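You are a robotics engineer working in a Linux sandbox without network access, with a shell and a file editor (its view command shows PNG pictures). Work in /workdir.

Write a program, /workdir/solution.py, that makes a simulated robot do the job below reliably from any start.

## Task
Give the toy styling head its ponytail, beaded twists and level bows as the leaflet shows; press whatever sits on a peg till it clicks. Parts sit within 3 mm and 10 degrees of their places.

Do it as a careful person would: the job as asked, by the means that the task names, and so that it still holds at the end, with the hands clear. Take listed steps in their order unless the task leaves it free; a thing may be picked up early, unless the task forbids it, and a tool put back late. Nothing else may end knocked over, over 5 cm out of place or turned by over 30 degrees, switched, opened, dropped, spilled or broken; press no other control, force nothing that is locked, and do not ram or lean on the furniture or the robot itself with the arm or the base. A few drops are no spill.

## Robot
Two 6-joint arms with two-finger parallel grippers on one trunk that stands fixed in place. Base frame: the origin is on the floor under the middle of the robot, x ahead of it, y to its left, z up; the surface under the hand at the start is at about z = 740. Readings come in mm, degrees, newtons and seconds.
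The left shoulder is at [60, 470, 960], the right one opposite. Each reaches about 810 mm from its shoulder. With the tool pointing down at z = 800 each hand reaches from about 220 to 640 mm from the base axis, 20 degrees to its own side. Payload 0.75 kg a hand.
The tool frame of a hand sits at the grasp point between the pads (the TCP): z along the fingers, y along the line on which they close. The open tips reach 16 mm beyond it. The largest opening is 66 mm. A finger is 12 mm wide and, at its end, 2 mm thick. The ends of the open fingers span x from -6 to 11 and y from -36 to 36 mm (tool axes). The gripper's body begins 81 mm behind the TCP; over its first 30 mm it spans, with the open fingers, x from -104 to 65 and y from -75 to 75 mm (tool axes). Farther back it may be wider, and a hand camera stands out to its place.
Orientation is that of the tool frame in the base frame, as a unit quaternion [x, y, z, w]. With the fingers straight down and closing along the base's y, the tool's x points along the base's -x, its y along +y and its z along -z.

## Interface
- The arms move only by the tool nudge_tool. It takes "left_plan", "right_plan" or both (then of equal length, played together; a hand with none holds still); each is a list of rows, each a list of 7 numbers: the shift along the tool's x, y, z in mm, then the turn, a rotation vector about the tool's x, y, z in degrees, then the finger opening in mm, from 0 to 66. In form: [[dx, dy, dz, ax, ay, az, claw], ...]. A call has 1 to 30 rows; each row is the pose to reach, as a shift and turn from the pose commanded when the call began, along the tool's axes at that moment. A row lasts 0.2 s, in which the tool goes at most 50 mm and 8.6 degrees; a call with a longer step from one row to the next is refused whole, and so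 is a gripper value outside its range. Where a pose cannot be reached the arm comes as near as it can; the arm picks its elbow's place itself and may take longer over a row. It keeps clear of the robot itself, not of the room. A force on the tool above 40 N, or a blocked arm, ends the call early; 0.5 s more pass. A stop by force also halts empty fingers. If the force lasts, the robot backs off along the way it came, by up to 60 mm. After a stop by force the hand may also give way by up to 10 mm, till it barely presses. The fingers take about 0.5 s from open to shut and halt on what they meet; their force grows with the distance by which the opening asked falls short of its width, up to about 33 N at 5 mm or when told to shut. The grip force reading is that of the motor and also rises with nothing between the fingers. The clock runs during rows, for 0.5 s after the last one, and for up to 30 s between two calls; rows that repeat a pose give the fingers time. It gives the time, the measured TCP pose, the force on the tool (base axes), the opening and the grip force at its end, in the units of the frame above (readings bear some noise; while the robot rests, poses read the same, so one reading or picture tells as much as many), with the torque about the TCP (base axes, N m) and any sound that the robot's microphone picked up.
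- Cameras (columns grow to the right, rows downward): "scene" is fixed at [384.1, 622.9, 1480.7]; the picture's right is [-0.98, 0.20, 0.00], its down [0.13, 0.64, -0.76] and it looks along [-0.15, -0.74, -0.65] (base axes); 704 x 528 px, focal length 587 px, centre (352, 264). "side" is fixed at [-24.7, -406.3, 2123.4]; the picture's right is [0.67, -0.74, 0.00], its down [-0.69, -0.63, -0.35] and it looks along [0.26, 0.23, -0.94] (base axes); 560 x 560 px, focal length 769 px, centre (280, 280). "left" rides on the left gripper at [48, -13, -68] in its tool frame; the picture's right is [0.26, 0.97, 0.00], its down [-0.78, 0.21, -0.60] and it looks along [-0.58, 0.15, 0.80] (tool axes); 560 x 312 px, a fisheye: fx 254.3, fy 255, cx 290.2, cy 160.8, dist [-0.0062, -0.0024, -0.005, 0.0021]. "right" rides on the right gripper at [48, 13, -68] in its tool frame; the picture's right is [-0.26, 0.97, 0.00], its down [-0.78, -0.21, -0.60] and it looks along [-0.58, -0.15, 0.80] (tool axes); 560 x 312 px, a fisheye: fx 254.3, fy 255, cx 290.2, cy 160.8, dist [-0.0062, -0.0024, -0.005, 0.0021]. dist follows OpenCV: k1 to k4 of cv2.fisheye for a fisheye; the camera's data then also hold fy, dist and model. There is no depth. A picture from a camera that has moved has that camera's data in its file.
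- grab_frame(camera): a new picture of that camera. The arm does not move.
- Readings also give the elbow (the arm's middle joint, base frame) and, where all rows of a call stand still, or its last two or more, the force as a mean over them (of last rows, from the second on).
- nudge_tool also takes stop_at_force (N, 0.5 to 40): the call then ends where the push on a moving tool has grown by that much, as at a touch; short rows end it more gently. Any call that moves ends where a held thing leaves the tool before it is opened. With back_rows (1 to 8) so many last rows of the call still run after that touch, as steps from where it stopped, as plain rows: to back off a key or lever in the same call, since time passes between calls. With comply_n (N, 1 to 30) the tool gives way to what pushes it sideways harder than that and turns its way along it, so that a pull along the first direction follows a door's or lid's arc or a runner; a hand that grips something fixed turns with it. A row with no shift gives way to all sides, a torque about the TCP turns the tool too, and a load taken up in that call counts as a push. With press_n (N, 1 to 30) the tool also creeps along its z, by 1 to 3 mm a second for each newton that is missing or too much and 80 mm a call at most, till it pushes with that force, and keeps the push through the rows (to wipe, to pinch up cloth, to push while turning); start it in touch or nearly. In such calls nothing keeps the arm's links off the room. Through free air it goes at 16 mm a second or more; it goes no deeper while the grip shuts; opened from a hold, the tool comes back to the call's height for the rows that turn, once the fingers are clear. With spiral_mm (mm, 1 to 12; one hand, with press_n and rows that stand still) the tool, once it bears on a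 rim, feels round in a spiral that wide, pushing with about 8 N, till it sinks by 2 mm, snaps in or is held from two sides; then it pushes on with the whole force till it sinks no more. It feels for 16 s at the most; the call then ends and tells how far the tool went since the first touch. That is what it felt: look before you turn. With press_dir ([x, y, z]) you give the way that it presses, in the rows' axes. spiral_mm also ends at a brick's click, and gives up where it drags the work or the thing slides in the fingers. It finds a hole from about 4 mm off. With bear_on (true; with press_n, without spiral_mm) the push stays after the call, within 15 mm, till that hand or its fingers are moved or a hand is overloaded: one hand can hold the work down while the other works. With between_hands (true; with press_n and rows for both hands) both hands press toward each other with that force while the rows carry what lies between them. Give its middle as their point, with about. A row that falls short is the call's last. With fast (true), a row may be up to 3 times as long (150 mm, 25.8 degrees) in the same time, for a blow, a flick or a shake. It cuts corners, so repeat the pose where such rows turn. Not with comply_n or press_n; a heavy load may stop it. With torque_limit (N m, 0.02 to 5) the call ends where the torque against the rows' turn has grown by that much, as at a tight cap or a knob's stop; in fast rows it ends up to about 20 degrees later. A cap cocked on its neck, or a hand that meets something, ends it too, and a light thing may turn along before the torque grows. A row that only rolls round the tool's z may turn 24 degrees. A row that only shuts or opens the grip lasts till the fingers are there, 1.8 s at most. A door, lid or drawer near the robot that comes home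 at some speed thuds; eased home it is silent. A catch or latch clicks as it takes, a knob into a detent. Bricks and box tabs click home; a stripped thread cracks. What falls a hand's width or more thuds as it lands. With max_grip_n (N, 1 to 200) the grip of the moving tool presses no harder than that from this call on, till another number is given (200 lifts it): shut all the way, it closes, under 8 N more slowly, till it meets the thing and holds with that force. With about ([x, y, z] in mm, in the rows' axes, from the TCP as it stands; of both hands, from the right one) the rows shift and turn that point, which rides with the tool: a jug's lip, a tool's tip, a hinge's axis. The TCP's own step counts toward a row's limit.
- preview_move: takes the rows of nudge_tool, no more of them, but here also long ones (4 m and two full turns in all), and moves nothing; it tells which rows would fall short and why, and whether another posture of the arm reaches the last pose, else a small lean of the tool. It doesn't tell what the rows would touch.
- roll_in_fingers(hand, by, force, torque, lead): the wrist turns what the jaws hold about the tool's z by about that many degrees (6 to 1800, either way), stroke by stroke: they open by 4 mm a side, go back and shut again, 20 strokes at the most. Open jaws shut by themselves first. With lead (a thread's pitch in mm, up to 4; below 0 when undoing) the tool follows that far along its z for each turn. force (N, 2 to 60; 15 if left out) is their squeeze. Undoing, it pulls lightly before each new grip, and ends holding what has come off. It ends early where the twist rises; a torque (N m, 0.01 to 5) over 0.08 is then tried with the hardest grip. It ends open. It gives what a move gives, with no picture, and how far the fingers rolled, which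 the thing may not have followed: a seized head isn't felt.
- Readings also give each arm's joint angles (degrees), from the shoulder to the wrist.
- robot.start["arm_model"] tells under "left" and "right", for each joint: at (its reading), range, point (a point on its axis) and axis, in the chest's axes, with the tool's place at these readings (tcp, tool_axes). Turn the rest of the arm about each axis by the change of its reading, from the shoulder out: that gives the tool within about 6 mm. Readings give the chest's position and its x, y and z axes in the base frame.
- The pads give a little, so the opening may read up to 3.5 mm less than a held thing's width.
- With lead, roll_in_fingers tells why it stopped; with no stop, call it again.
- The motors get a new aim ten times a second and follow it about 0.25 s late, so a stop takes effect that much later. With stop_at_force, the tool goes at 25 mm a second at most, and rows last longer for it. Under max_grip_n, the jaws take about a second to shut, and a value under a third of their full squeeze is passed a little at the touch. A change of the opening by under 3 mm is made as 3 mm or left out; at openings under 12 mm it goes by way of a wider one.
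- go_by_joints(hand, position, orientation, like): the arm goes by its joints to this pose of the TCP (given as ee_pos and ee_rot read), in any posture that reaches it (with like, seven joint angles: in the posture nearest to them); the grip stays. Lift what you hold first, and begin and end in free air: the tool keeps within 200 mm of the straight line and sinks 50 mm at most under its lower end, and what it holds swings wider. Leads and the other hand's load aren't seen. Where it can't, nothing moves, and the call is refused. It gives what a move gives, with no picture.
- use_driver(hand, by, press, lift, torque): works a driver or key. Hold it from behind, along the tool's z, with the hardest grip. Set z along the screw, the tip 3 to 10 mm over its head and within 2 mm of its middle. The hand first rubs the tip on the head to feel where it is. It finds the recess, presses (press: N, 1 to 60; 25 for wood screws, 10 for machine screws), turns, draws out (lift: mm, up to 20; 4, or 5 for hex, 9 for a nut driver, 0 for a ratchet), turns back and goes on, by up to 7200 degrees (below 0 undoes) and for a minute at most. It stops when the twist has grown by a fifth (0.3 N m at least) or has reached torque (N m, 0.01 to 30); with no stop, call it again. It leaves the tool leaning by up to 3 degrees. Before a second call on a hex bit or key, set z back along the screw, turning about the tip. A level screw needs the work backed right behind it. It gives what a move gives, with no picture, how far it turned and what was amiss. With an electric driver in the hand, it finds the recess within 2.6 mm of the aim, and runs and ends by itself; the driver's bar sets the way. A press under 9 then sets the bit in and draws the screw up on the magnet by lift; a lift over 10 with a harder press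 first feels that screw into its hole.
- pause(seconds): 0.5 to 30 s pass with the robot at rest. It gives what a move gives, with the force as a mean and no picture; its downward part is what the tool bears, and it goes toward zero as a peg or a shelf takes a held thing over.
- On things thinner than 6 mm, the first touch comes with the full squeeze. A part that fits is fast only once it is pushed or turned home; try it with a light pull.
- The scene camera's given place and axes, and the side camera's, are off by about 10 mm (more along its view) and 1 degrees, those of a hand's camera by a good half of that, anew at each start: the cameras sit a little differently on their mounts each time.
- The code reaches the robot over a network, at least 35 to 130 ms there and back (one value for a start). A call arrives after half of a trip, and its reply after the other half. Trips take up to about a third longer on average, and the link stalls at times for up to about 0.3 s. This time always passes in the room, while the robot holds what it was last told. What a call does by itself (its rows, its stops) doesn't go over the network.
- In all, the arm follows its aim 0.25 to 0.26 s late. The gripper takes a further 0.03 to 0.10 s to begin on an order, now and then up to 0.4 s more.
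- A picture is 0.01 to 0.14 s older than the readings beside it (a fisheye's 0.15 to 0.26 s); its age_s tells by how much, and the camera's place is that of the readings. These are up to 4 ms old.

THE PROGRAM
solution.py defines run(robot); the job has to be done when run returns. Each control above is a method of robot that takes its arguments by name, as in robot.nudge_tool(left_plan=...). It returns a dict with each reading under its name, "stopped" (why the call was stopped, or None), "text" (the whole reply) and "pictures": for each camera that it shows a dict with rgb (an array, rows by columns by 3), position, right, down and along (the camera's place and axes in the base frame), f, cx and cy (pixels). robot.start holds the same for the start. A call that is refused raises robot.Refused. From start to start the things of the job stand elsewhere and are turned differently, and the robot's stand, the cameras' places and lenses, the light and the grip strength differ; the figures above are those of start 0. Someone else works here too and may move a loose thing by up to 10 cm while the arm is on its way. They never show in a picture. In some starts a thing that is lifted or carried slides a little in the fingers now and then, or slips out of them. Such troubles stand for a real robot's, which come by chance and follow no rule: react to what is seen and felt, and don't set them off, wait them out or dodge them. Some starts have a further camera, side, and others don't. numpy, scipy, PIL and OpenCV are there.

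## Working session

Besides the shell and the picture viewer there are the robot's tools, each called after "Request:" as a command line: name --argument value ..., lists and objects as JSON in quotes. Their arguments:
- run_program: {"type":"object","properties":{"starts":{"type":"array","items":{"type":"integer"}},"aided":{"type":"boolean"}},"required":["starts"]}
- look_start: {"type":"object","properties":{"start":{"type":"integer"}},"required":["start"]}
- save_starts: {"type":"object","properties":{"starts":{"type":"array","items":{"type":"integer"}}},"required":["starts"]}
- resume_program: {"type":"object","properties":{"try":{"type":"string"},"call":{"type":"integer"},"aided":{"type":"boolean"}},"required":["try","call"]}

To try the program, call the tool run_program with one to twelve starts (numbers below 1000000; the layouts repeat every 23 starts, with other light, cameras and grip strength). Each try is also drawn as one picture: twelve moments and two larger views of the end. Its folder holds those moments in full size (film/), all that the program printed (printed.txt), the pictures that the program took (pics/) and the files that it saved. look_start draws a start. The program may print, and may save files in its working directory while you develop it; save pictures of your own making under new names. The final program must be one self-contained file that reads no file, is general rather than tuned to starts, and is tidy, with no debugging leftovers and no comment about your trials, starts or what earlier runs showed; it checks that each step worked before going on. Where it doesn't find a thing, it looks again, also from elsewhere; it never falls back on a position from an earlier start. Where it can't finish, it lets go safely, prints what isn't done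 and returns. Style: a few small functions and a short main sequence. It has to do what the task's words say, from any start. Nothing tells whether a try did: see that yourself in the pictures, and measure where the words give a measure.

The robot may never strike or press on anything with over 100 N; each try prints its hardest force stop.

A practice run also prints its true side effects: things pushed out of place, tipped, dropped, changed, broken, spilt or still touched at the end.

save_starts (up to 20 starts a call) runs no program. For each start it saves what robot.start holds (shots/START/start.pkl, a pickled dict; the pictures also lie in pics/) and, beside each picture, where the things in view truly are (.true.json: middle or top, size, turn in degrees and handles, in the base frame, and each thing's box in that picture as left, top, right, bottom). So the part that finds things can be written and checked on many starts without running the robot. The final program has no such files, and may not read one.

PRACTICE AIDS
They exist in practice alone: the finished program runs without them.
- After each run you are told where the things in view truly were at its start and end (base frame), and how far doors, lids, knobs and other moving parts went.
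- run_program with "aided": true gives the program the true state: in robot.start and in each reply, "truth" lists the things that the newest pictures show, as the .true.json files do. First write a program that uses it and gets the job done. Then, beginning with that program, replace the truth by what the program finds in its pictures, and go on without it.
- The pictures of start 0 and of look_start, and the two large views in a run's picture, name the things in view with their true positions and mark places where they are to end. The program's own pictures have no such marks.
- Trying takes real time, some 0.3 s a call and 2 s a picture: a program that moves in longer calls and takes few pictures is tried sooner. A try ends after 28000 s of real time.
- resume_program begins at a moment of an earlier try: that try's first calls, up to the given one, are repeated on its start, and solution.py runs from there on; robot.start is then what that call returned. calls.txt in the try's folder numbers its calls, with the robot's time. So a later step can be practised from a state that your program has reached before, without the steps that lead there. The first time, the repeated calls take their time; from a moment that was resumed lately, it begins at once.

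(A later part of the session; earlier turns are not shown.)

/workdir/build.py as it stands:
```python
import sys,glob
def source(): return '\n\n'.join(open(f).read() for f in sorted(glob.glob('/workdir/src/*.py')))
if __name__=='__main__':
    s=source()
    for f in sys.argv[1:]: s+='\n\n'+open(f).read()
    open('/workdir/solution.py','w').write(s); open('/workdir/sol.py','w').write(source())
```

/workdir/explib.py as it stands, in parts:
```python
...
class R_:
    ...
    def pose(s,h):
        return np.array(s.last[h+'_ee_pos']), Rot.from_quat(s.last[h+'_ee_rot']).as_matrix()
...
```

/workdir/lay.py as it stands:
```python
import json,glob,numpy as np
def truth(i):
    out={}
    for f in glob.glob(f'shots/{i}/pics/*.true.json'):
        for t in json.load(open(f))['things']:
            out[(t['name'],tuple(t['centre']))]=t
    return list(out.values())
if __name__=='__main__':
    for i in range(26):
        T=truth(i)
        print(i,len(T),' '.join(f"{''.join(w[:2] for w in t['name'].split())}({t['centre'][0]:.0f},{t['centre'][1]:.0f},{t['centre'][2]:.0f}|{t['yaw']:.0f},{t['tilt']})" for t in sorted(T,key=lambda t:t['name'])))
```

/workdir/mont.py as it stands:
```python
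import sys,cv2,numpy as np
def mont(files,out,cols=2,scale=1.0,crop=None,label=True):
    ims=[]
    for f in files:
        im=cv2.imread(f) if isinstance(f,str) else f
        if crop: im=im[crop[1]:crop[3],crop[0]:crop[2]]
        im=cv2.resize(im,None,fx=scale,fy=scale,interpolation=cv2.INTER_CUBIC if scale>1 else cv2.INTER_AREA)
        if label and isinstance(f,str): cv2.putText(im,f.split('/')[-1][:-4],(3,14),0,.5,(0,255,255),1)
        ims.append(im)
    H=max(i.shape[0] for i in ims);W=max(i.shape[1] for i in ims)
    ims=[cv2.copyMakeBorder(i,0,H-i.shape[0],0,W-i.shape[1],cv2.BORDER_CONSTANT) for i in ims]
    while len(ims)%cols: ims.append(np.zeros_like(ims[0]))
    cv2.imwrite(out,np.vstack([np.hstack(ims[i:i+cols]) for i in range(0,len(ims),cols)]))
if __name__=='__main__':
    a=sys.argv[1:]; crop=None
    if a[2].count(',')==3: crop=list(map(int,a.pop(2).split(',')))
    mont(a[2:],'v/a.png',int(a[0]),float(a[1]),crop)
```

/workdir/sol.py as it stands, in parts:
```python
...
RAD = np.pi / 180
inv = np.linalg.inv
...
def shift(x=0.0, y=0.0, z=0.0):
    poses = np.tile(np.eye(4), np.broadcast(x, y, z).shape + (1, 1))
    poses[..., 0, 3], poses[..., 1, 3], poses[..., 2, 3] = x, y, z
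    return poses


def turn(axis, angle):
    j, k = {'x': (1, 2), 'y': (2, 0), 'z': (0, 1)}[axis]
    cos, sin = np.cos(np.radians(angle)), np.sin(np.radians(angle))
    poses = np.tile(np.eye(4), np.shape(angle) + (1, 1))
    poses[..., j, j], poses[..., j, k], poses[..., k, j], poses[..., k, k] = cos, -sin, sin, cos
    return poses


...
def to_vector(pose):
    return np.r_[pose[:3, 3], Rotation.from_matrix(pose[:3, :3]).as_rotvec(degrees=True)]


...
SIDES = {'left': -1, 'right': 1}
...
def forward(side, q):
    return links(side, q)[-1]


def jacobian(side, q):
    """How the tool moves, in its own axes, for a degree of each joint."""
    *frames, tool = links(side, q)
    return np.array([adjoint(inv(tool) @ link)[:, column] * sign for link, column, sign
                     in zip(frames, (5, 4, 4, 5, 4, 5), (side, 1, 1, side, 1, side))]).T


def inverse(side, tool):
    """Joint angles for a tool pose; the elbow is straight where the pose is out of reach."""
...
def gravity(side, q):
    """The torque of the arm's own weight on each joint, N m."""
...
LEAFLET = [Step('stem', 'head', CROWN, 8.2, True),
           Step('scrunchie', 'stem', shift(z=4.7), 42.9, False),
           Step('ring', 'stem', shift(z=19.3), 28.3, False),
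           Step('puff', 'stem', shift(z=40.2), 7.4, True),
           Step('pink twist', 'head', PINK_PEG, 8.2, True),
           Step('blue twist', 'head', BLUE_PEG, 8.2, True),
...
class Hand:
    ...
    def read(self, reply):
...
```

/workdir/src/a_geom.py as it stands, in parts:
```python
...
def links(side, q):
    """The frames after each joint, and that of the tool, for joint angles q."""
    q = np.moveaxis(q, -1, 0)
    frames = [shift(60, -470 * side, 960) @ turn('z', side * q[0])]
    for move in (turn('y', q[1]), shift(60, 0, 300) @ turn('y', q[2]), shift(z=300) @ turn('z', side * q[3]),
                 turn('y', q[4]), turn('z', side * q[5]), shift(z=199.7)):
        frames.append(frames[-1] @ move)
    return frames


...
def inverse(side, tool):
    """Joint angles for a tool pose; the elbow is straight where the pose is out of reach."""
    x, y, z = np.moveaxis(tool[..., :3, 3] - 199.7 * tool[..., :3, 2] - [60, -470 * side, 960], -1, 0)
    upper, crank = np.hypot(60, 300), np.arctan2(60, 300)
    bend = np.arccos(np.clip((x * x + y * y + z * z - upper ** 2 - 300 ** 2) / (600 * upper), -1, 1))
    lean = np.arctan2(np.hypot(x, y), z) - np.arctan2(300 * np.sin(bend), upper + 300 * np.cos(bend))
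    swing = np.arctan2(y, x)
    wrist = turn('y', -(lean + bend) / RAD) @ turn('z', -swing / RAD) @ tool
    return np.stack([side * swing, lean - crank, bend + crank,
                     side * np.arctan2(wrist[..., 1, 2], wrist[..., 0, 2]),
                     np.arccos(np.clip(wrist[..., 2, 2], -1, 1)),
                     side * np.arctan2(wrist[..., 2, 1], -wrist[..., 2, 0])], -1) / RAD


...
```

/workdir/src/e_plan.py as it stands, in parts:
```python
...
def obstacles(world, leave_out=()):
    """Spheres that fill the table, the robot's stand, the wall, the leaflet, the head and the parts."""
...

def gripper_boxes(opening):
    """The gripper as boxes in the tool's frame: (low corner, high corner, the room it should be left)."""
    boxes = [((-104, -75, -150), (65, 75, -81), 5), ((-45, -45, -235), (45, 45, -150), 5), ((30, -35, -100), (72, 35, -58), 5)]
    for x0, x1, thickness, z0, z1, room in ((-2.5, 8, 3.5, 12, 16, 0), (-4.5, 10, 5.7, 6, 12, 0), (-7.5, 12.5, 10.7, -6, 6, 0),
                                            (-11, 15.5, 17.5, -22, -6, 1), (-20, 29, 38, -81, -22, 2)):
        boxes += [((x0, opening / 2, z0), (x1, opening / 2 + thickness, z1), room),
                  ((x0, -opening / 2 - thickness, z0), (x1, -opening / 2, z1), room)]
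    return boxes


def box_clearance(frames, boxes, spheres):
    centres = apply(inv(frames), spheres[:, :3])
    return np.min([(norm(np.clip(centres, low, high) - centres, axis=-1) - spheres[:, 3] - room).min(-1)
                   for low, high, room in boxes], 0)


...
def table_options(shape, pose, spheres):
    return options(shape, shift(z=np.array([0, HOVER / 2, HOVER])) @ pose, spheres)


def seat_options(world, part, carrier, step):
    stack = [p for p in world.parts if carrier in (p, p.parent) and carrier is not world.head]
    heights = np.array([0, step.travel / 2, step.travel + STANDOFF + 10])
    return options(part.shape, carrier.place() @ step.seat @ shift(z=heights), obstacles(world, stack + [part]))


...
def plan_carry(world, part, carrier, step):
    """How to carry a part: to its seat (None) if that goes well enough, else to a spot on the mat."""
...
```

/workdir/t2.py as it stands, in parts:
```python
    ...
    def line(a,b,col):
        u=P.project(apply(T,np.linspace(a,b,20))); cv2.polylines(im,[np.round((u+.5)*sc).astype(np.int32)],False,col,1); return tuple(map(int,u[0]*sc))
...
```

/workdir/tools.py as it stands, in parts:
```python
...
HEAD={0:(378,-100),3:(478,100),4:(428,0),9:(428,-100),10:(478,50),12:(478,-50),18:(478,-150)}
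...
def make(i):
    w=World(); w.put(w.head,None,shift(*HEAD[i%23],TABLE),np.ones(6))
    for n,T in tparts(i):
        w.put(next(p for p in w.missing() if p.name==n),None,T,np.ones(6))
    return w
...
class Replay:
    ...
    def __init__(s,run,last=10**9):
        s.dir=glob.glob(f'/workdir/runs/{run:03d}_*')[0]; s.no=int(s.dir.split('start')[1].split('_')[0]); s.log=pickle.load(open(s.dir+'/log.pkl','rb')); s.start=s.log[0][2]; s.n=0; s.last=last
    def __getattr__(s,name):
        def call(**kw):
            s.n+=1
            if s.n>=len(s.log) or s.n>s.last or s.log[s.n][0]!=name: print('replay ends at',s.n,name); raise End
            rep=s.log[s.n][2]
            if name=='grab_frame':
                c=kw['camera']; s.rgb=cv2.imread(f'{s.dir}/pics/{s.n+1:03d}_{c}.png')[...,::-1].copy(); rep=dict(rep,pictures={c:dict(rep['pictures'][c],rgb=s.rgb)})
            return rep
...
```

View /workdir/v/a.png

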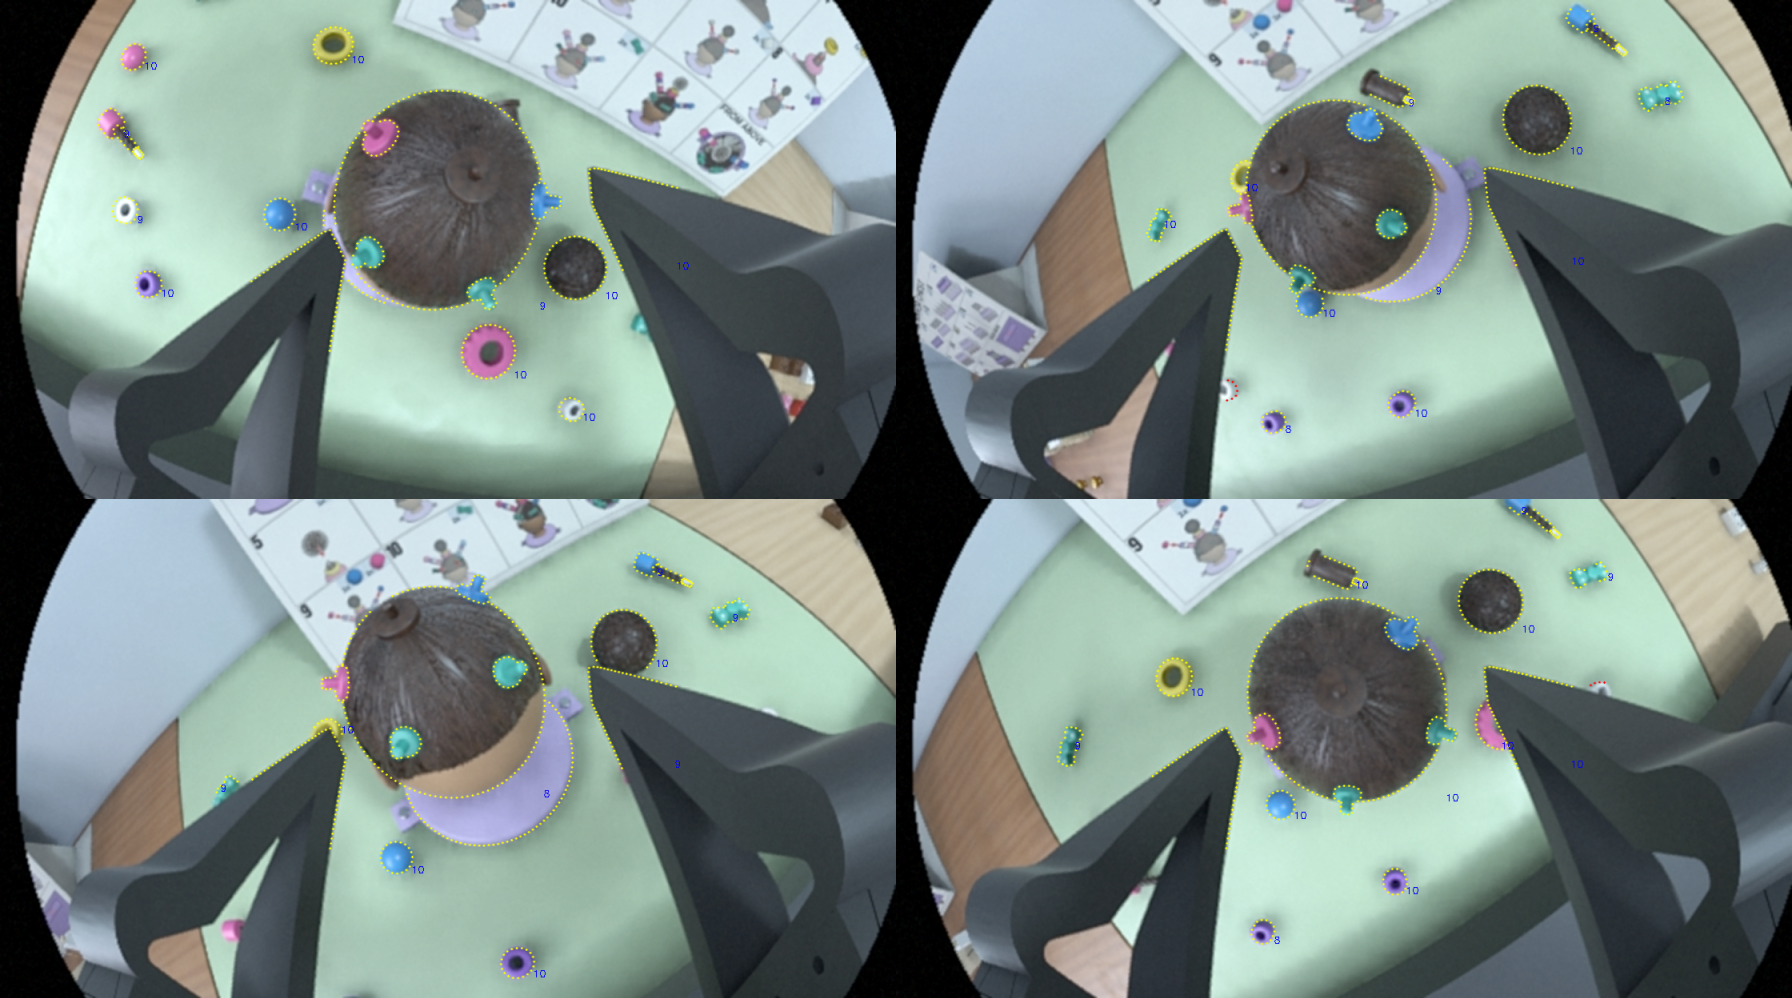

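```bash
cd /workdir; python3 - <<'E'
s=open('tools.py').read()
s=s.replace("s.n=0; s.last=last","s.n=0; s.last=last\n        F=sorted((f for f in glob.glob(s.dir+'/pics/*.png') if '/000_' not in f),key=lambda f:int(f.split('/')[-1].split('_')[0])); s.files=dict(zip([i for i,e in enumerate(s.log) if e[0]=='grab_frame'],F))")
s=s.replace("cv2.imread(f'{s.dir}/pics/{s.n+1:03d}_{c}.png')","cv2.imread(s.files[s.n])")
open('tools.py','w').write(s)
E
python3 t2.py | grep -v "^[rl] -\?[0-9]" | grep -v "^left \[\|^right \[" | cut -c1-230
```

```text
4 left stst:1,7/-1 scsc:-0,5 riri:-1,6 puff:? pitw:6,10/1 bltw:7,17/-88 whbe:-3,4 white bead:? pube:-1,9 pube:-0,6 pibo:2,7 blue bobble:? bobo:1,7/1 bow:?
7 left stst:1,3/1 scsc:3,-1 riri:2,2 puff:? pitw:2,7/1 bltw:12,11/-87 whbe:-2,-1 white bead:? pube:-1,3 pube:2,1 pibo:2,5 blue bobble:? bobo:-0,4/1 bow:?
9 left stst:3,0/1 scsc:5,-3 riri:3,0 puff:? pitw:3,4/1 bltw:14,10/-87 whbe:0,-3 white bead:? pube:1,1 pube:4,-1 pibo:3,2 blue bobble:? bobo:1,1/1 bow:?
11 left stst:3,0/1 scsc:4,-2 riri:3,1 puff:? pitw:2,4/1 bltw:13,10/-87 whbe:-0,-3 white bead:? pube:1,1 pube:3,-0 pibo:3,2 blue bobble:? bobo:1,1/1 bow:?
13 left stst:2,0/1 scsc:5,-2 riri:3,1 puff:? pitw:2,4/1 bltw:13,11/-87 whbe:-0,-4 white bead:? pube:0,1 pube:4,-0 pibo:2,2 blue bobble:? bobo:1,1/1 bow:?
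16 right stst:3,1/1 scsc:6,-2 riri:4,1 puff:? pitw:2,5/1 bltw:15,12/-87 whbe:1,-2 white bead:? pube:1,1 pube:5,0 pibo:3,3 blue bobble:? bobo:1,2/1 bow:?
19 right stst:1,-1/1 scsc:1,-1 riri:0,0 puff:? pitw:1,2/1 bltw:9,10/-88 whbe:-2,-3 white bead:? pube:-1,0 pube:0,-2 pibo:1,0 blbo:2,-1 bobo:-1,0/1 bow:?
21 right stst:3,2/1 scsc:4,1 riri:3,2 pupu:5,3 pitw:3,6/1 bltw:13,14/-89 whbe:2,0 whbe:5,2 pube:2,3 pube:4,1 pibo:3,4 blbo:6,2 bobo:2,3/1 bobo:4,3/-1
23 right stst:5,3/1 scsc:6,2 riri:5,3 pupu:6,3 pitw:4,7/1 bltw:14,15/-89 whbe:3,1 whbe:7,2 pube:3,3 pube:6,2 pibo:5,5 blbo:8,3 bobo:3,4/1 bobo:6,4/-1
25 right stst:5,3/1 scsc:7,2 riri:5,3 pupu:7,4 pitw:5,7/1 bltw:15,15/-89 whbe:3,1 whbe:8,3 pube:3,4 pube:6,2 pibo:5,5 blbo:8,3 bobo:3,4/1 bobo:7,4/-1
[ 434.17 -148.03  740.04] [(array([-1.49, -0.71,  0.45,  1.72,  0.56,  0.44]), array([-5.78, -2.35, -7.99, -0.31,  0.04, -0.15])), (array([ 1.56, -0.42, -0.3 , -2.64, -1.74,  0.77]), array([-0.48,  0.57, -7.95, -0.07, -0.84,  0.42
L [ 56.51  24.67  49.94  -1.73 104.79  54.34]
L [ 56.15  25.35  49.75  -1.57 105.53 143.95]
L [ 55.84  25.22  50.44  -1.5  104.71 144.01]
L [  56.02   24.43   49.05   -1.88  105.11 -126.1 ]
L [ 56.06  24.48  50.18  -1.59 104.42   9.09]
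[[-0.45  0.03 -0.09  0.07 -0.53 -0.14]
 [ 0.06 -0.04  0.23  0.08  0.35 -0.45]]
ValueError('max() iterable argument is empty')
[  -4.74 -259.41  -98.62]
[ 258.79    0.15 -107.41]
[ 259.98    3.22 -107.67]
[  1.19 261.09 -87.09]
[-183.89 -184.22  -95.49]
```

View /workdir/v/a.png

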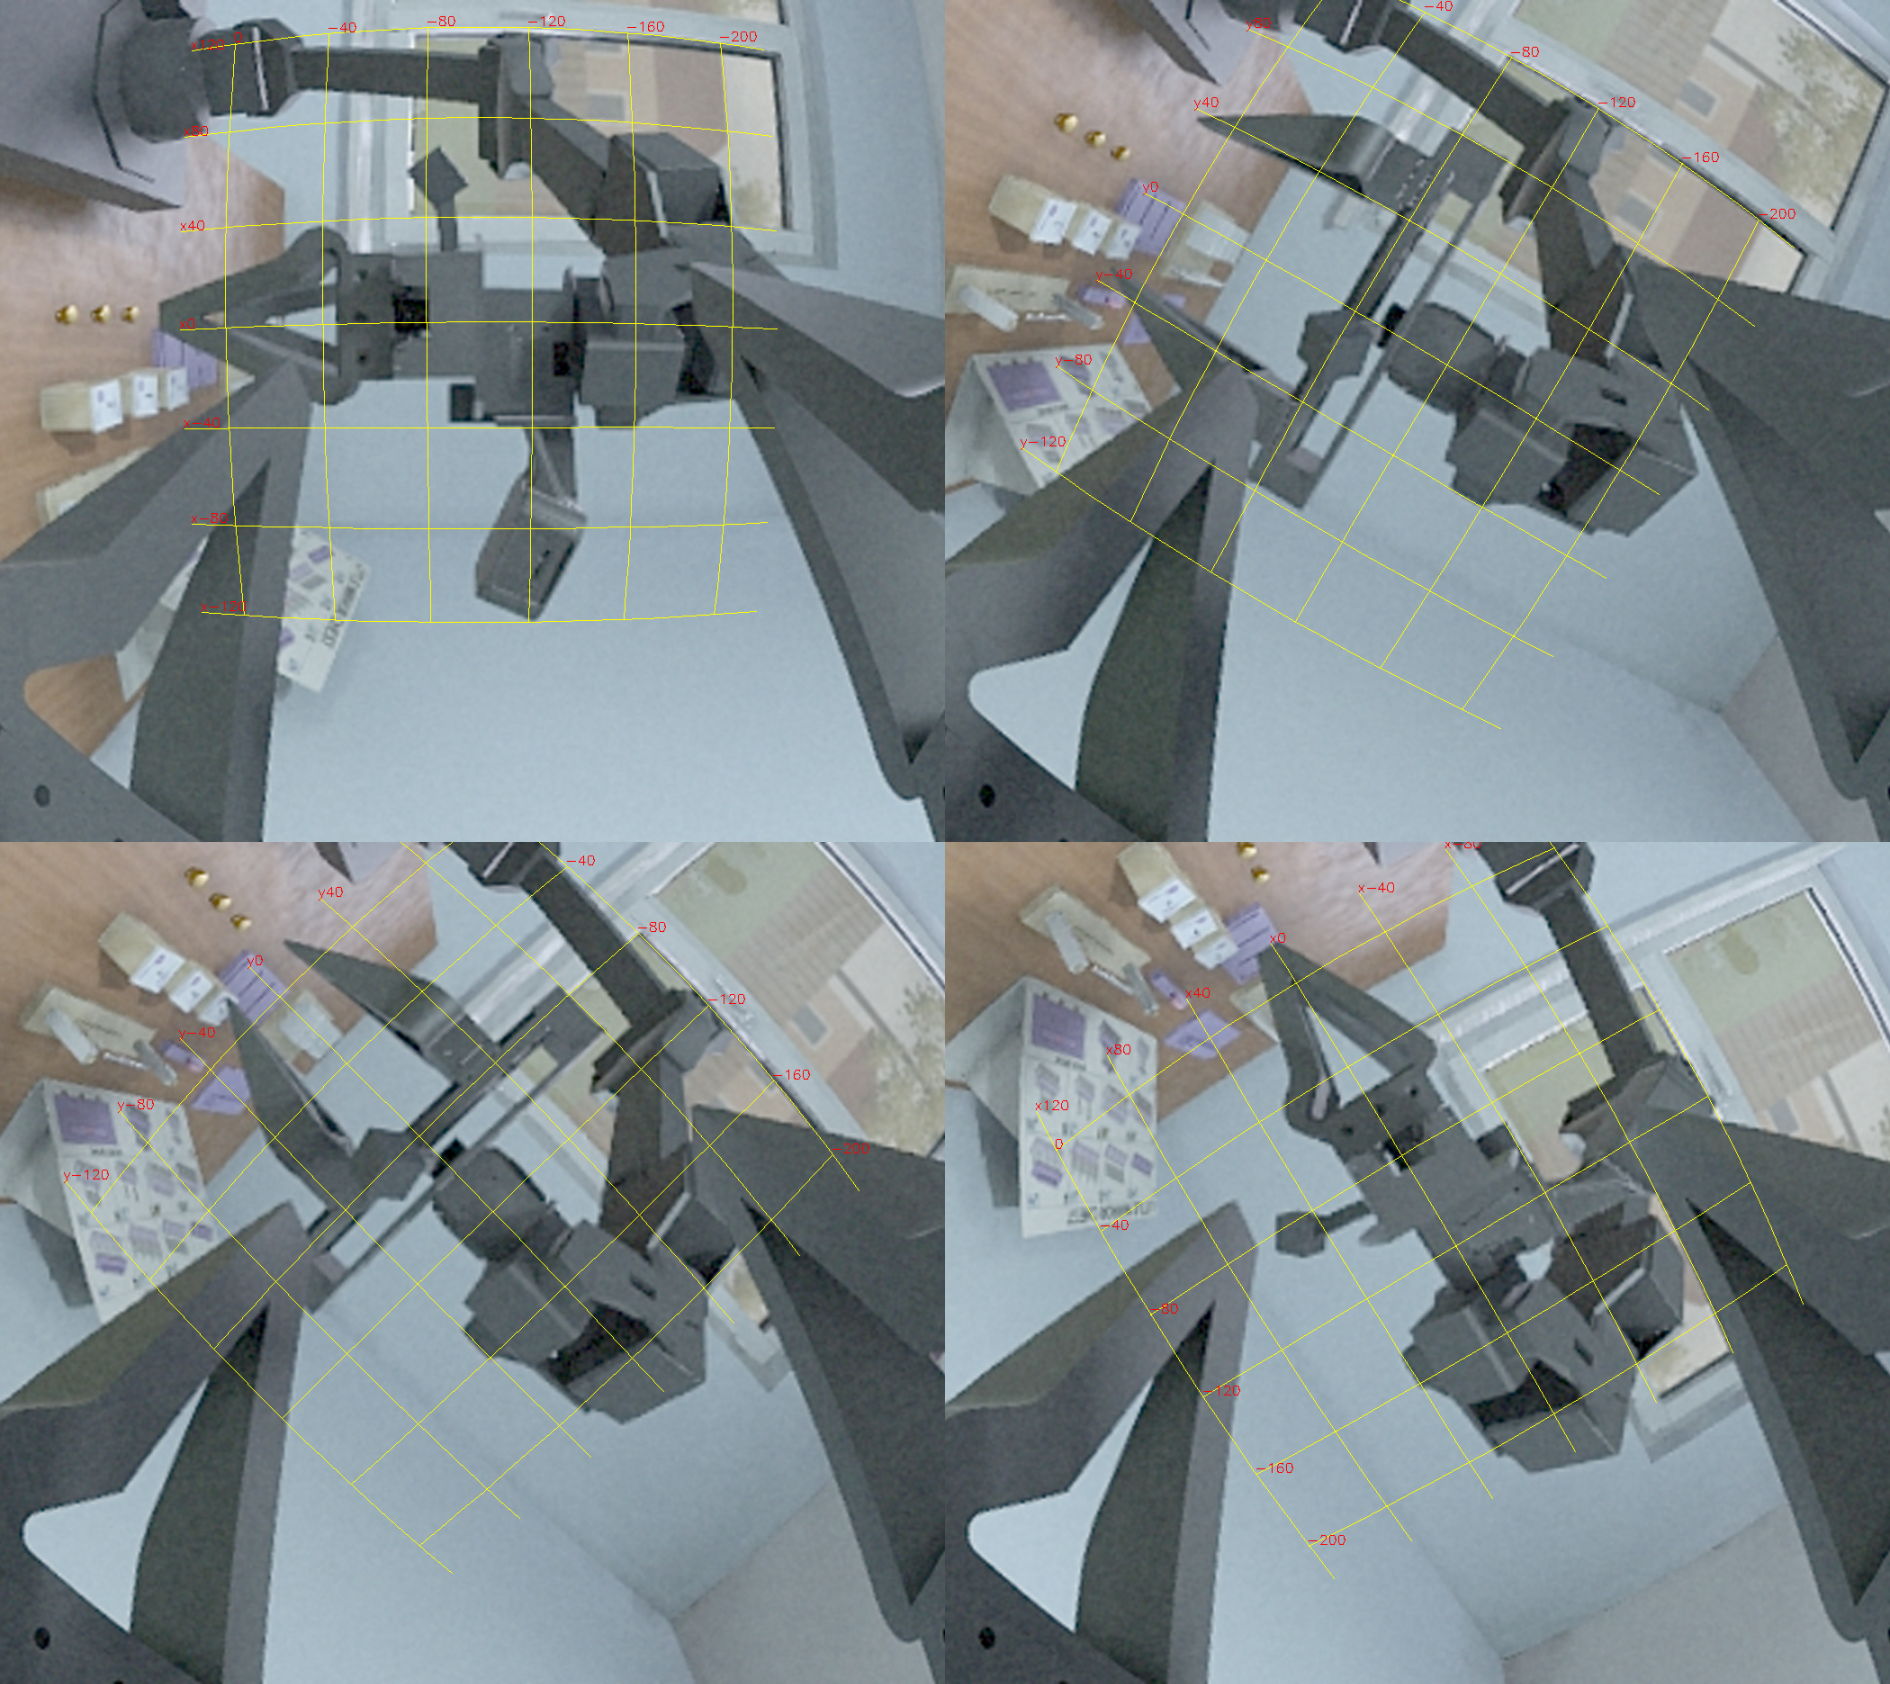

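```bash
cd /workdir; cat > t3.py <<'E'
from tools import *
L=pickle.load(open('runs/005_start0/log.pkl','rb')); D=[]
for e in L[162:]:
    if e['tag']!='move right': continue
    l=e['last']; T=shift(*l['right_ee_pos']); T[:3,:3]=Rotation.from_quat(l['right_ee_rot']).as_matrix(); C=shift(*e['cmd']['right'][0]); C[:3,:3]=e['cmd']['right'][1]
    D.append(np.r_[inverse(1,C),inverse(1,T),np.delete(l['right_joint angles'],2)])
D=np.array(D)
im=np.full((900,1500,3),255,np.uint8)
for j in range(6):
    a,q=D[:,j],D[:,6+j]; m=a.mean(); sc=130/max(abs(a-m).max(),abs(q-q.mean()).max(),.6); x0,y0=(j%2)*750+20,(j//2)*300+150
    for v,col in ((a-m,(0,0,255)),(q-q.mean(),(255,0,0)),(D[:,12+j]-q.mean(),(0,160,0))):
        P=np.c_[x0+np.arange(len(v))*12.5,y0-v*sc].astype(np.int32); cv2.polylines(im,[P],False,col,1,cv2.LINE_AA)
        for p in P: cv2.circle(im,tuple(map(int,p)),2,col,-1)
    cv2.putText(im,f'q{j} bar=0.2deg',(x0,y0-130),0,.5,(0,0,0)); cv2.line(im,(x0-10,y0),(x0-10,int(y0-.2*sc)),(0,0,0),2)
cv2.imwrite('v/a.png',im)
E
python3 t3.py
```

```text
(no output)
```

View /workdir/v/a.png

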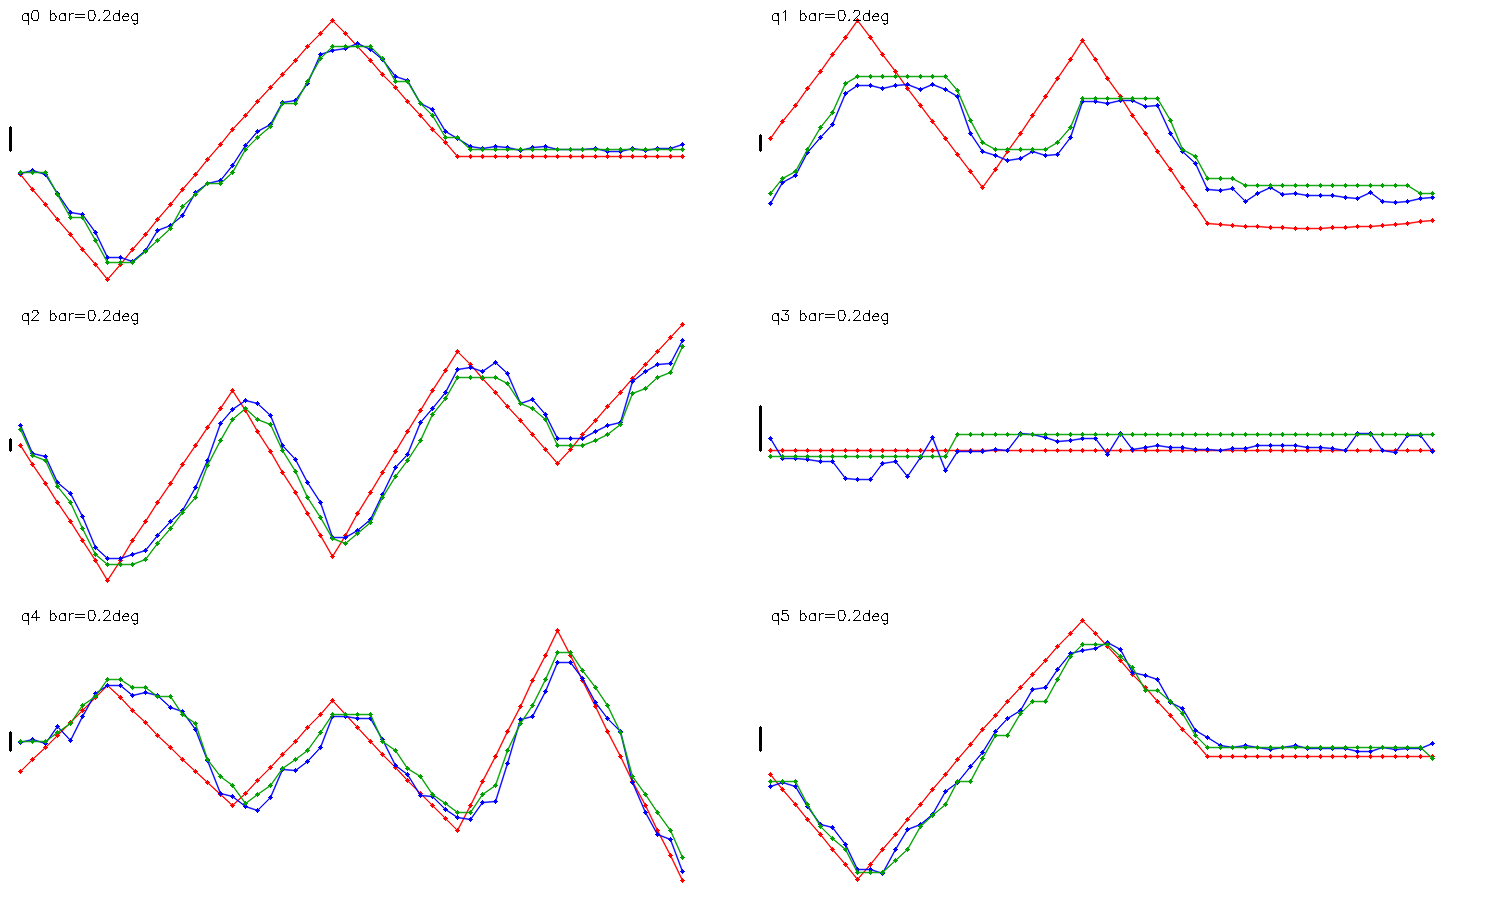

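```bash
cd /workdir; cat > t4.py <<'E'
from tools import *
from scipy.optimize import least_squares
np.set_printoptions(precision=3)
S=[]
def P(l,h):
    T=shift(*l[h+'_ee_pos']); T[:3,:3]=Rotation.from_quat(l[h+'_ee_rot']).as_matrix(); return T
for run in ('005_start0','006_start23'):
  for e in pickle.load(open(f'runs/{run}/log.pkl','rb')):
    if e['tag'][:3] not in('mov','goj'): continue
    h=e['tag'].split()[1]; l=e['last']; C=shift(*e['cmd'][h][0]); C[:3,:3]=e['cmd'][h][1]
    S.append((SIDES[h],np.delete(l[h+'_joint angles'],2),P(l,h),np.array(l[h+'_elbow']),C,np.r_[l[h+'_contact_force'],l[h+'_ft_torque']],run,l['chest position']))
def fk(side,q,p):
    F=[shift(60+p[0],-(470+p[1])*side,960+p[2])@turn('z',side*q[0])]
    for m in (turn('y',q[1]),shift(60+p[3],0,300+p[4])@turn('y',q[2]),shift(z=300+p[5])@turn('z',side*q[3]),turn('y',q[4]),turn('z',side*q[5]),shift(p[7],0,199.7+p[6])): F.append(F[-1]@m)
    return F
def res(p):
    return np.array([np.r_[(F:=fk(s[0],s[1],p))[-1][:3,3]-s[2][:3,3],F[2][:3,3]-s[3],to_vector(inv(F[-1])@s[2])[3:]] for s in S])
r=least_squares(lambda p:res(p)[:,:6].ravel(),np.zeros(8)); print(r.x,res(r.x).std(0),res(r.x).mean(0))
# fused
E=[]
for s in S:
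    side,q0,T,el=s[:4]
    f=lambda q:np.r_[(q-q0)/.03,to_vector(inv(T)@(F:=fk(side,q,r.x))[-1])/([.1]*3+[.06]*3),(F[2][:3,3]-el)/.05]
    o=least_squares(f,q0); E.append(np.r_[o.x,o.fun])
E=np.array(E); print('fused res',E[:,6:].std(0))
for run in('005_start0','006_start23'):
 for side in(1,-1):
  D=[]
  for s,e in zip(S,E):
    if s[0]!=side or s[6]!=run: continue
    q=e[:6]; qc=inverse(side,s[4]); qm=inverse(side,s[2])
    if q[4]<10 or abs(qc-qm).max()>6: continue
    J=jacobian(side,q); R=forward(side,q)[:3,:3]; tau=J[:3].T@(R.T@s[5][:3])/RAD/1000+J[3:].T@(R.T@s[5][3:])
    D.append(np.r_[qc-qm,tau,gravity(side,q)])
  D=np.array(D); print(run,side,len(D))
  for j in range(6):
    A=np.c_[D[:,6+j],D[:,12+j],np.ones(len(D))]; x=np.linalg.lstsq(A,D[:,j],rcond=1e-6)[0]; print('  ',j,'lead=a*tau+b*g+c',x,'res',(A@x-D[:,j]).std().round(3),'tau range',D[:,6+j].min().round(2),D[:,6+j].max().round(2))
E
python3 t4.py
```

```text
[ 0.026  0.008 -0.025 -0.511  0.004  0.057  0.029 -0.056] [0.242 0.222 0.295 0.317 0.318 0.311 0.057 0.057 0.071] [ 0.005 -0.027 -0.005 -0.005  0.021  0.005 -0.004 -0.053  0.   ]
fused res [1.597 1.594 1.464 1.375 0.97  0.479 1.384 1.499 1.693 0.925 0.87  1.067 3.744 3.822 4.865]
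005_start0 1 118
   0 lead=a*tau+b*g+c [-0.056  0.    -0.017] res 0.168 tau range -2.52 2.43
   1 lead=a*tau+b*g+c [-0.064 -0.047 -0.68 ] res 0.647 tau range -2.39 2.72
   2 lead=a*tau+b*g+c [-0.151 -0.164  0.097] res 0.34 tau range -4.64 4.52
   3 lead=a*tau+b*g+c [-0.041 -0.581  0.081] res 0.181 tau range -0.96 0.83
   4 lead=a*tau+b*g+c [ 0.059 -0.262  0.064] res 0.29 tau range -3.82 3.73
   5 lead=a*tau+b*g+c [-1.357 -1.159  0.028] res 0.218 tau range -0.09 0.06
005_start0 -1 59
   0 lead=a*tau+b*g+c [ 0.031  0.    -0.015] res 0.115 tau range -2.33 3.51
   1 lead=a*tau+b*g+c [-0.335 -0.02  -0.87 ] res 0.51 tau range -2.68 3.44
   2 lead=a*tau+b*g+c [-0.184 -0.285  0.61 ] res 0.335 tau range -4.69 3.42
   3 lead=a*tau+b*g+c [ 0.023 -0.544  0.059] res 0.23 tau range -0.89 0.77
   4 lead=a*tau+b*g+c [-0.011 -0.392  0.034] res 0.362 tau range -4.48 3.49
   5 lead=a*tau+b*g+c [ 0.83  -0.857 -0.007] res 0.274 tau range -0.12 0.08
006_start23 1 41
   0 lead=a*tau+b*g+c [-0.129  0.    -0.013] res 0.206 tau range -0.46 0.46
   1 lead=a*tau+b*g+c [-0.08   0.053 -1.201] res 0.704 tau range -1.84 3.0
   2 lead=a*tau+b*g+c [-0.137 -0.611  1.497] res 0.734 tau range -4.84 4.36
   3 lead=a*tau+b*g+c [ 0.148  0.034 -0.02 ] res 0.107 tau range -0.2 0.26
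   4 lead=a*tau+b*g+c [0.004 0.974 0.101] res 0.453 tau range -5.16 4.44
   5 lead=a*tau+b*g+c [-4.901  0.946  0.016] res 0.272 tau range -0.11 0.06
006_start23 -1 24
   0 lead=a*tau+b*g+c [-0.288  0.    -0.077] res 0.138 tau range -0.84 0.31
   1 lead=a*tau+b*g+c [-0.315  0.04  -0.949] res 0.604 tau range -2.34 2.83
   2 lead=a*tau+b*g+c [-0.137  0.341 -1.72 ] res 0.358 tau range -3.19 3.92
   3 lead=a*tau+b*g+c [-0.14  -0.603  0.209] res 0.126 tau range -0.29 0.2
   4 lead=a*tau+b*g+c [-0.101 -0.199  0.134] res 0.374 tau range -2.54 2.51
   5 lead=a*tau+b*g+c [-1.167 23.205 -0.045] res 0.213 tau range -0.08 0.07
```

```bash
cd /workdir; python3 - <<'E'
s=open('src/a_geom.py').read()
s=s.replace("shift(60, 0, 300) @ turn('y', q[2])","shift(59.5, 0, 300) @ turn('y', q[2])").replace("np.hypot(60, 300), np.arctan2(60, 300)","np.hypot(59.5, 300), np.arctan2(59.5, 300)")
open('src/a_geom.py','w').write(s)
s=open('src/e_plan.py').read()
a=s.index('def gripper_boxes'); b=s.index('def box_clearance')
s=s[:a]+'''def gripper_boxes(opening):
    """The gripper as boxes in the tool's frame: (low corner, high corner, the room it should be left)."""
    boxes = [((-22, -76, -102), (24, 76, -66), 3), ((-114, -24, -143), (22, 24, -92), 4),
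             ((24, -26, -96), (67, 26, -68), 3), ((-48, -48, -230), (48, 48, -138), 4)]
    for x0, x1, thickness, z0, z1, room in ((-2.5, 8, 3.5, 12, 16, 0), (-4.5, 10, 5.7, 6, 12, 0), (-7.5, 12.5, 10.7, -6, 6, 0),
                                            (-13, 16, 17.5, -22, -6, 0), (-18, 24, 25, -34, -22, 1), (-23, 30, 36, -70, -34, 1)):
        boxes += [((x0, opening / 2, z0), (x1, opening / 2 + thickness, z1), room),
                  ((x0, -opening / 2 - thickness, z0), (x1, -opening / 2, z1), room)]
    return boxes


'''+s[b:]
open('src/e_plan.py','w').write(s)
E
cat > tplan.py <<'E'
from tools import *
for i in map(int,sys.argv[1:]):
    w=make(i); out=[]; t0=time.time()
    for step in LEAFLET:
        carrier=next(b for b in [w.head]+w.parts if b.name==step.onto); s=step.part[:2]+step.part.split()[-1][:2]+':'; tot=0
        for k in range(3):
            plans=[(plan_carry(w,p,carrier,step),p) for p in w.parts if p.name==step.part and p.parent is None]
            (cost,c,spot),part=min(plans,key=lambda x:x[0][0]); tot=max(tot,c.cost)
            tilt=round(np.degrees(np.arctan2(c.take[2,0],-c.take[2,2])))
            if c.cost==np.inf:
                a=min(v[0] for v in table_options(part.shape,part.pose,obstacles(w,[part])).values()); b=min(v[0] for v in seat_options(w,part,carrier,step).values())
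                s+=f'INF(pick {a:.1f} seat {b:.1f} at {(part.pose[:2,3]-w.head.pose[:2,3]).round()} ax {part.pose[:2,2 if part.shape.lies else 1].round(1)})'; break
            s+=f'{c.hand[0]}{tilt}/{c.cost:.1f}'
            if spot is None: break
            part.pose=spot; s+='>>'
        part.parent,part.pose=carrier,step.seat
        if tot>2.5 or '>' in s: out.append(s)
    print(i,HEAD[i],' '.join(out),f'{time.time()-t0:.0f}s',flush=True)
E
cat > tplan.sh <<'E'
(python3 tplan.py 0 1 2 3 4 5 6 7 8 9 10 11 > /tmp/p1.txt 2>&1 &  python3 tplan.py 12 13 14 15 16 17 18 19 20 21 22 > /tmp/p2.txt 2>&1; wait); cat /tmp/p1.txt /tmp/p2.txt
E
sh tplan.sh
```

```text
0 (378, -100) stst:INF(pick inf seat 0.2 at [122. -44.] ax [-0.9 -0.5]) bltw:r75/3.5 bobo:l30/0.4>>r30/0.6 7s
1 (428, -150) pitw:INF(pick inf seat 0.9 at [198. 281.] ax [-0.8 -0.5]) bltw:r90/0.5>>r50/1.0 bobo:INF(pick inf seat 0.0 at [ 77. -54.] ax [-1.   0.2]) 16s
2 (428, -150) riri:INF(pick inf seat 0.0 at [102.  -2.] ax [-0.8 -0.5]) pitw:l50/3.1 whbe:r30/0.0>>l30/0.5 bobo:l30/1.0>>r40/0.4 8s
3 (478, 100) stst:INF(pick inf seat 0.3 at [ 59. -82.] ax [-1.   0.2]) pupu:r40/0.8>>l30/0.4 pitw:INF(pick inf seat 0.9 at [111. -60.] ax [-0.9  0.5]) bltw:r75/3.8 bobo:r20/0.2>>l30/0.3 16s
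4 (428, 0) pitw:l75/3.2 bltw:l50/3.2>>r50/1.1 blbo:r-15/4.3 11s
5 (478, -100) stst:INF(pick inf seat 0.3 at [123. 166.] ax [-0.6 -0.8]) pitw:INF(pick inf seat 1.3 at [76. 85.] ax [ 1.  -0.3]) bltw:r75/3.5 13s
6 (378, -100) whbe:r20/0.1>>l30/0.3 bobo:INF(pick inf seat 0.0 at [-178. -120.] ax [0.9 0.4]) 8s
7 (428, -50) pitw:r75/0.5>>l50/1.4 bltw:r90/3.0>>r50/1.0 15s
8 (428, -50) bltw:r75/3.7 whbe:l40/0.8>>r30/0.1 bobo:r0/2.9 5s
9 (428, -100) stst:INF(pick inf seat 0.2 at [ 81. 181.] ax [0.6 0.8]) bltw:r-90/2.4>>r50/1.0 whbe:r20/0.2>>l30/0.3 15s
10 (478, 50) bltw:r90/0.4>>r50/1.3 bobo:r20/0.1>>l30/0.2 9s
11 (428, -150) pitw:INF(pick inf seat 0.9 at [  1. 101.] ax [-1.  -0.2]) bltw:r75/2.8 bobo:r0/3.0>>r40/0.1 9s
12 (478, -50) stst:l120/1.5>>r75/0.6 whbe:r20/0.1>>l30/0.3 blbo:INF(pick inf seat 0.1 at [118.  -9.] ax [-0.7 -0.7]) bobo:r20/0.1>>l30/0.2 16s
13 (478, -100) riri:l20/0.1>>r30/0.3 bltw:r75/3.1 bobo:INF(pick inf seat 0.0 at [-98. -59.] ax [0.6 0.8]) 7s
14 (428, -150) bltw:INF(pick inf seat 0.6 at [-58. -82.] ax [-0.8 -0.6]) bobo:INF(pick inf seat 0.0 at [111. -33.] ax [-0.8 -0.6]) 8s
15 (378, -100) stst:l-90/3.7 riri:r-15/3.0 pitw:r50/4.4 blbo:INF(pick inf seat 0.1 at [75. 30.] ax [ 1.  -0.3]) bobo:INF(pick inf seat 0.0 at [-77.  75.] ax [-0.9  0.5]) bobo:INF(pick inf seat 0.0 at [ 79. -78.] ax [0.2 1. ]) 12s
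16 (428, 50) pitw:l105/0.5>>l50/1.3 pube:INF(pick inf seat 0.1 at [ 96. -32.] ax [0.9 0.4]) 10s
17 (428, -50) stst:r105/3.2 bltw:INF(pick inf seat 0.7 at [-57. -91.] ax [ 0.8 -0.6]) blbo:l30/0.1>>r30/0.3 bobo:r0/0.9>>l30/0.2 bobo:INF(pick inf seat 0.0 at [184. 132.] ax [-1.  0.]) 12s
18 (478, -150) pitw:l75/3.1 bltw:r50/2.6 whbe:r20/0.3>>l20/0.9 whbe:INF(pick inf seat 0.1 at [ 79. -24.] ax [0.5 0.8]) 7s
19 (428, -150) bltw:r75/3.7 whbe:r20/0.2>>l30/0.4 whbe:r20/2.7 bobo:l40/1.5>>r30/0.6 8s
20 (428, -50) pitw:r75/0.7>>l75/1.9 bltw:INF(pick inf seat 0.7 at [ -51. -111.] ax [ 1.  -0.3]) 14s
21 (428, 50) whbe:INF(pick inf seat 0.1 at [114. -45.] ax [ 0.9 -0.4]) bobo:l30/2.9 5s
22 (428, -150) pitw:INF(pick inf seat 0.9 at [57. 59.] ax [ 1.  -0.3]) bobo:INF(pick inf seat 0.0 at [101. -75.] ax [-0.2 -1. ]) 10s
```

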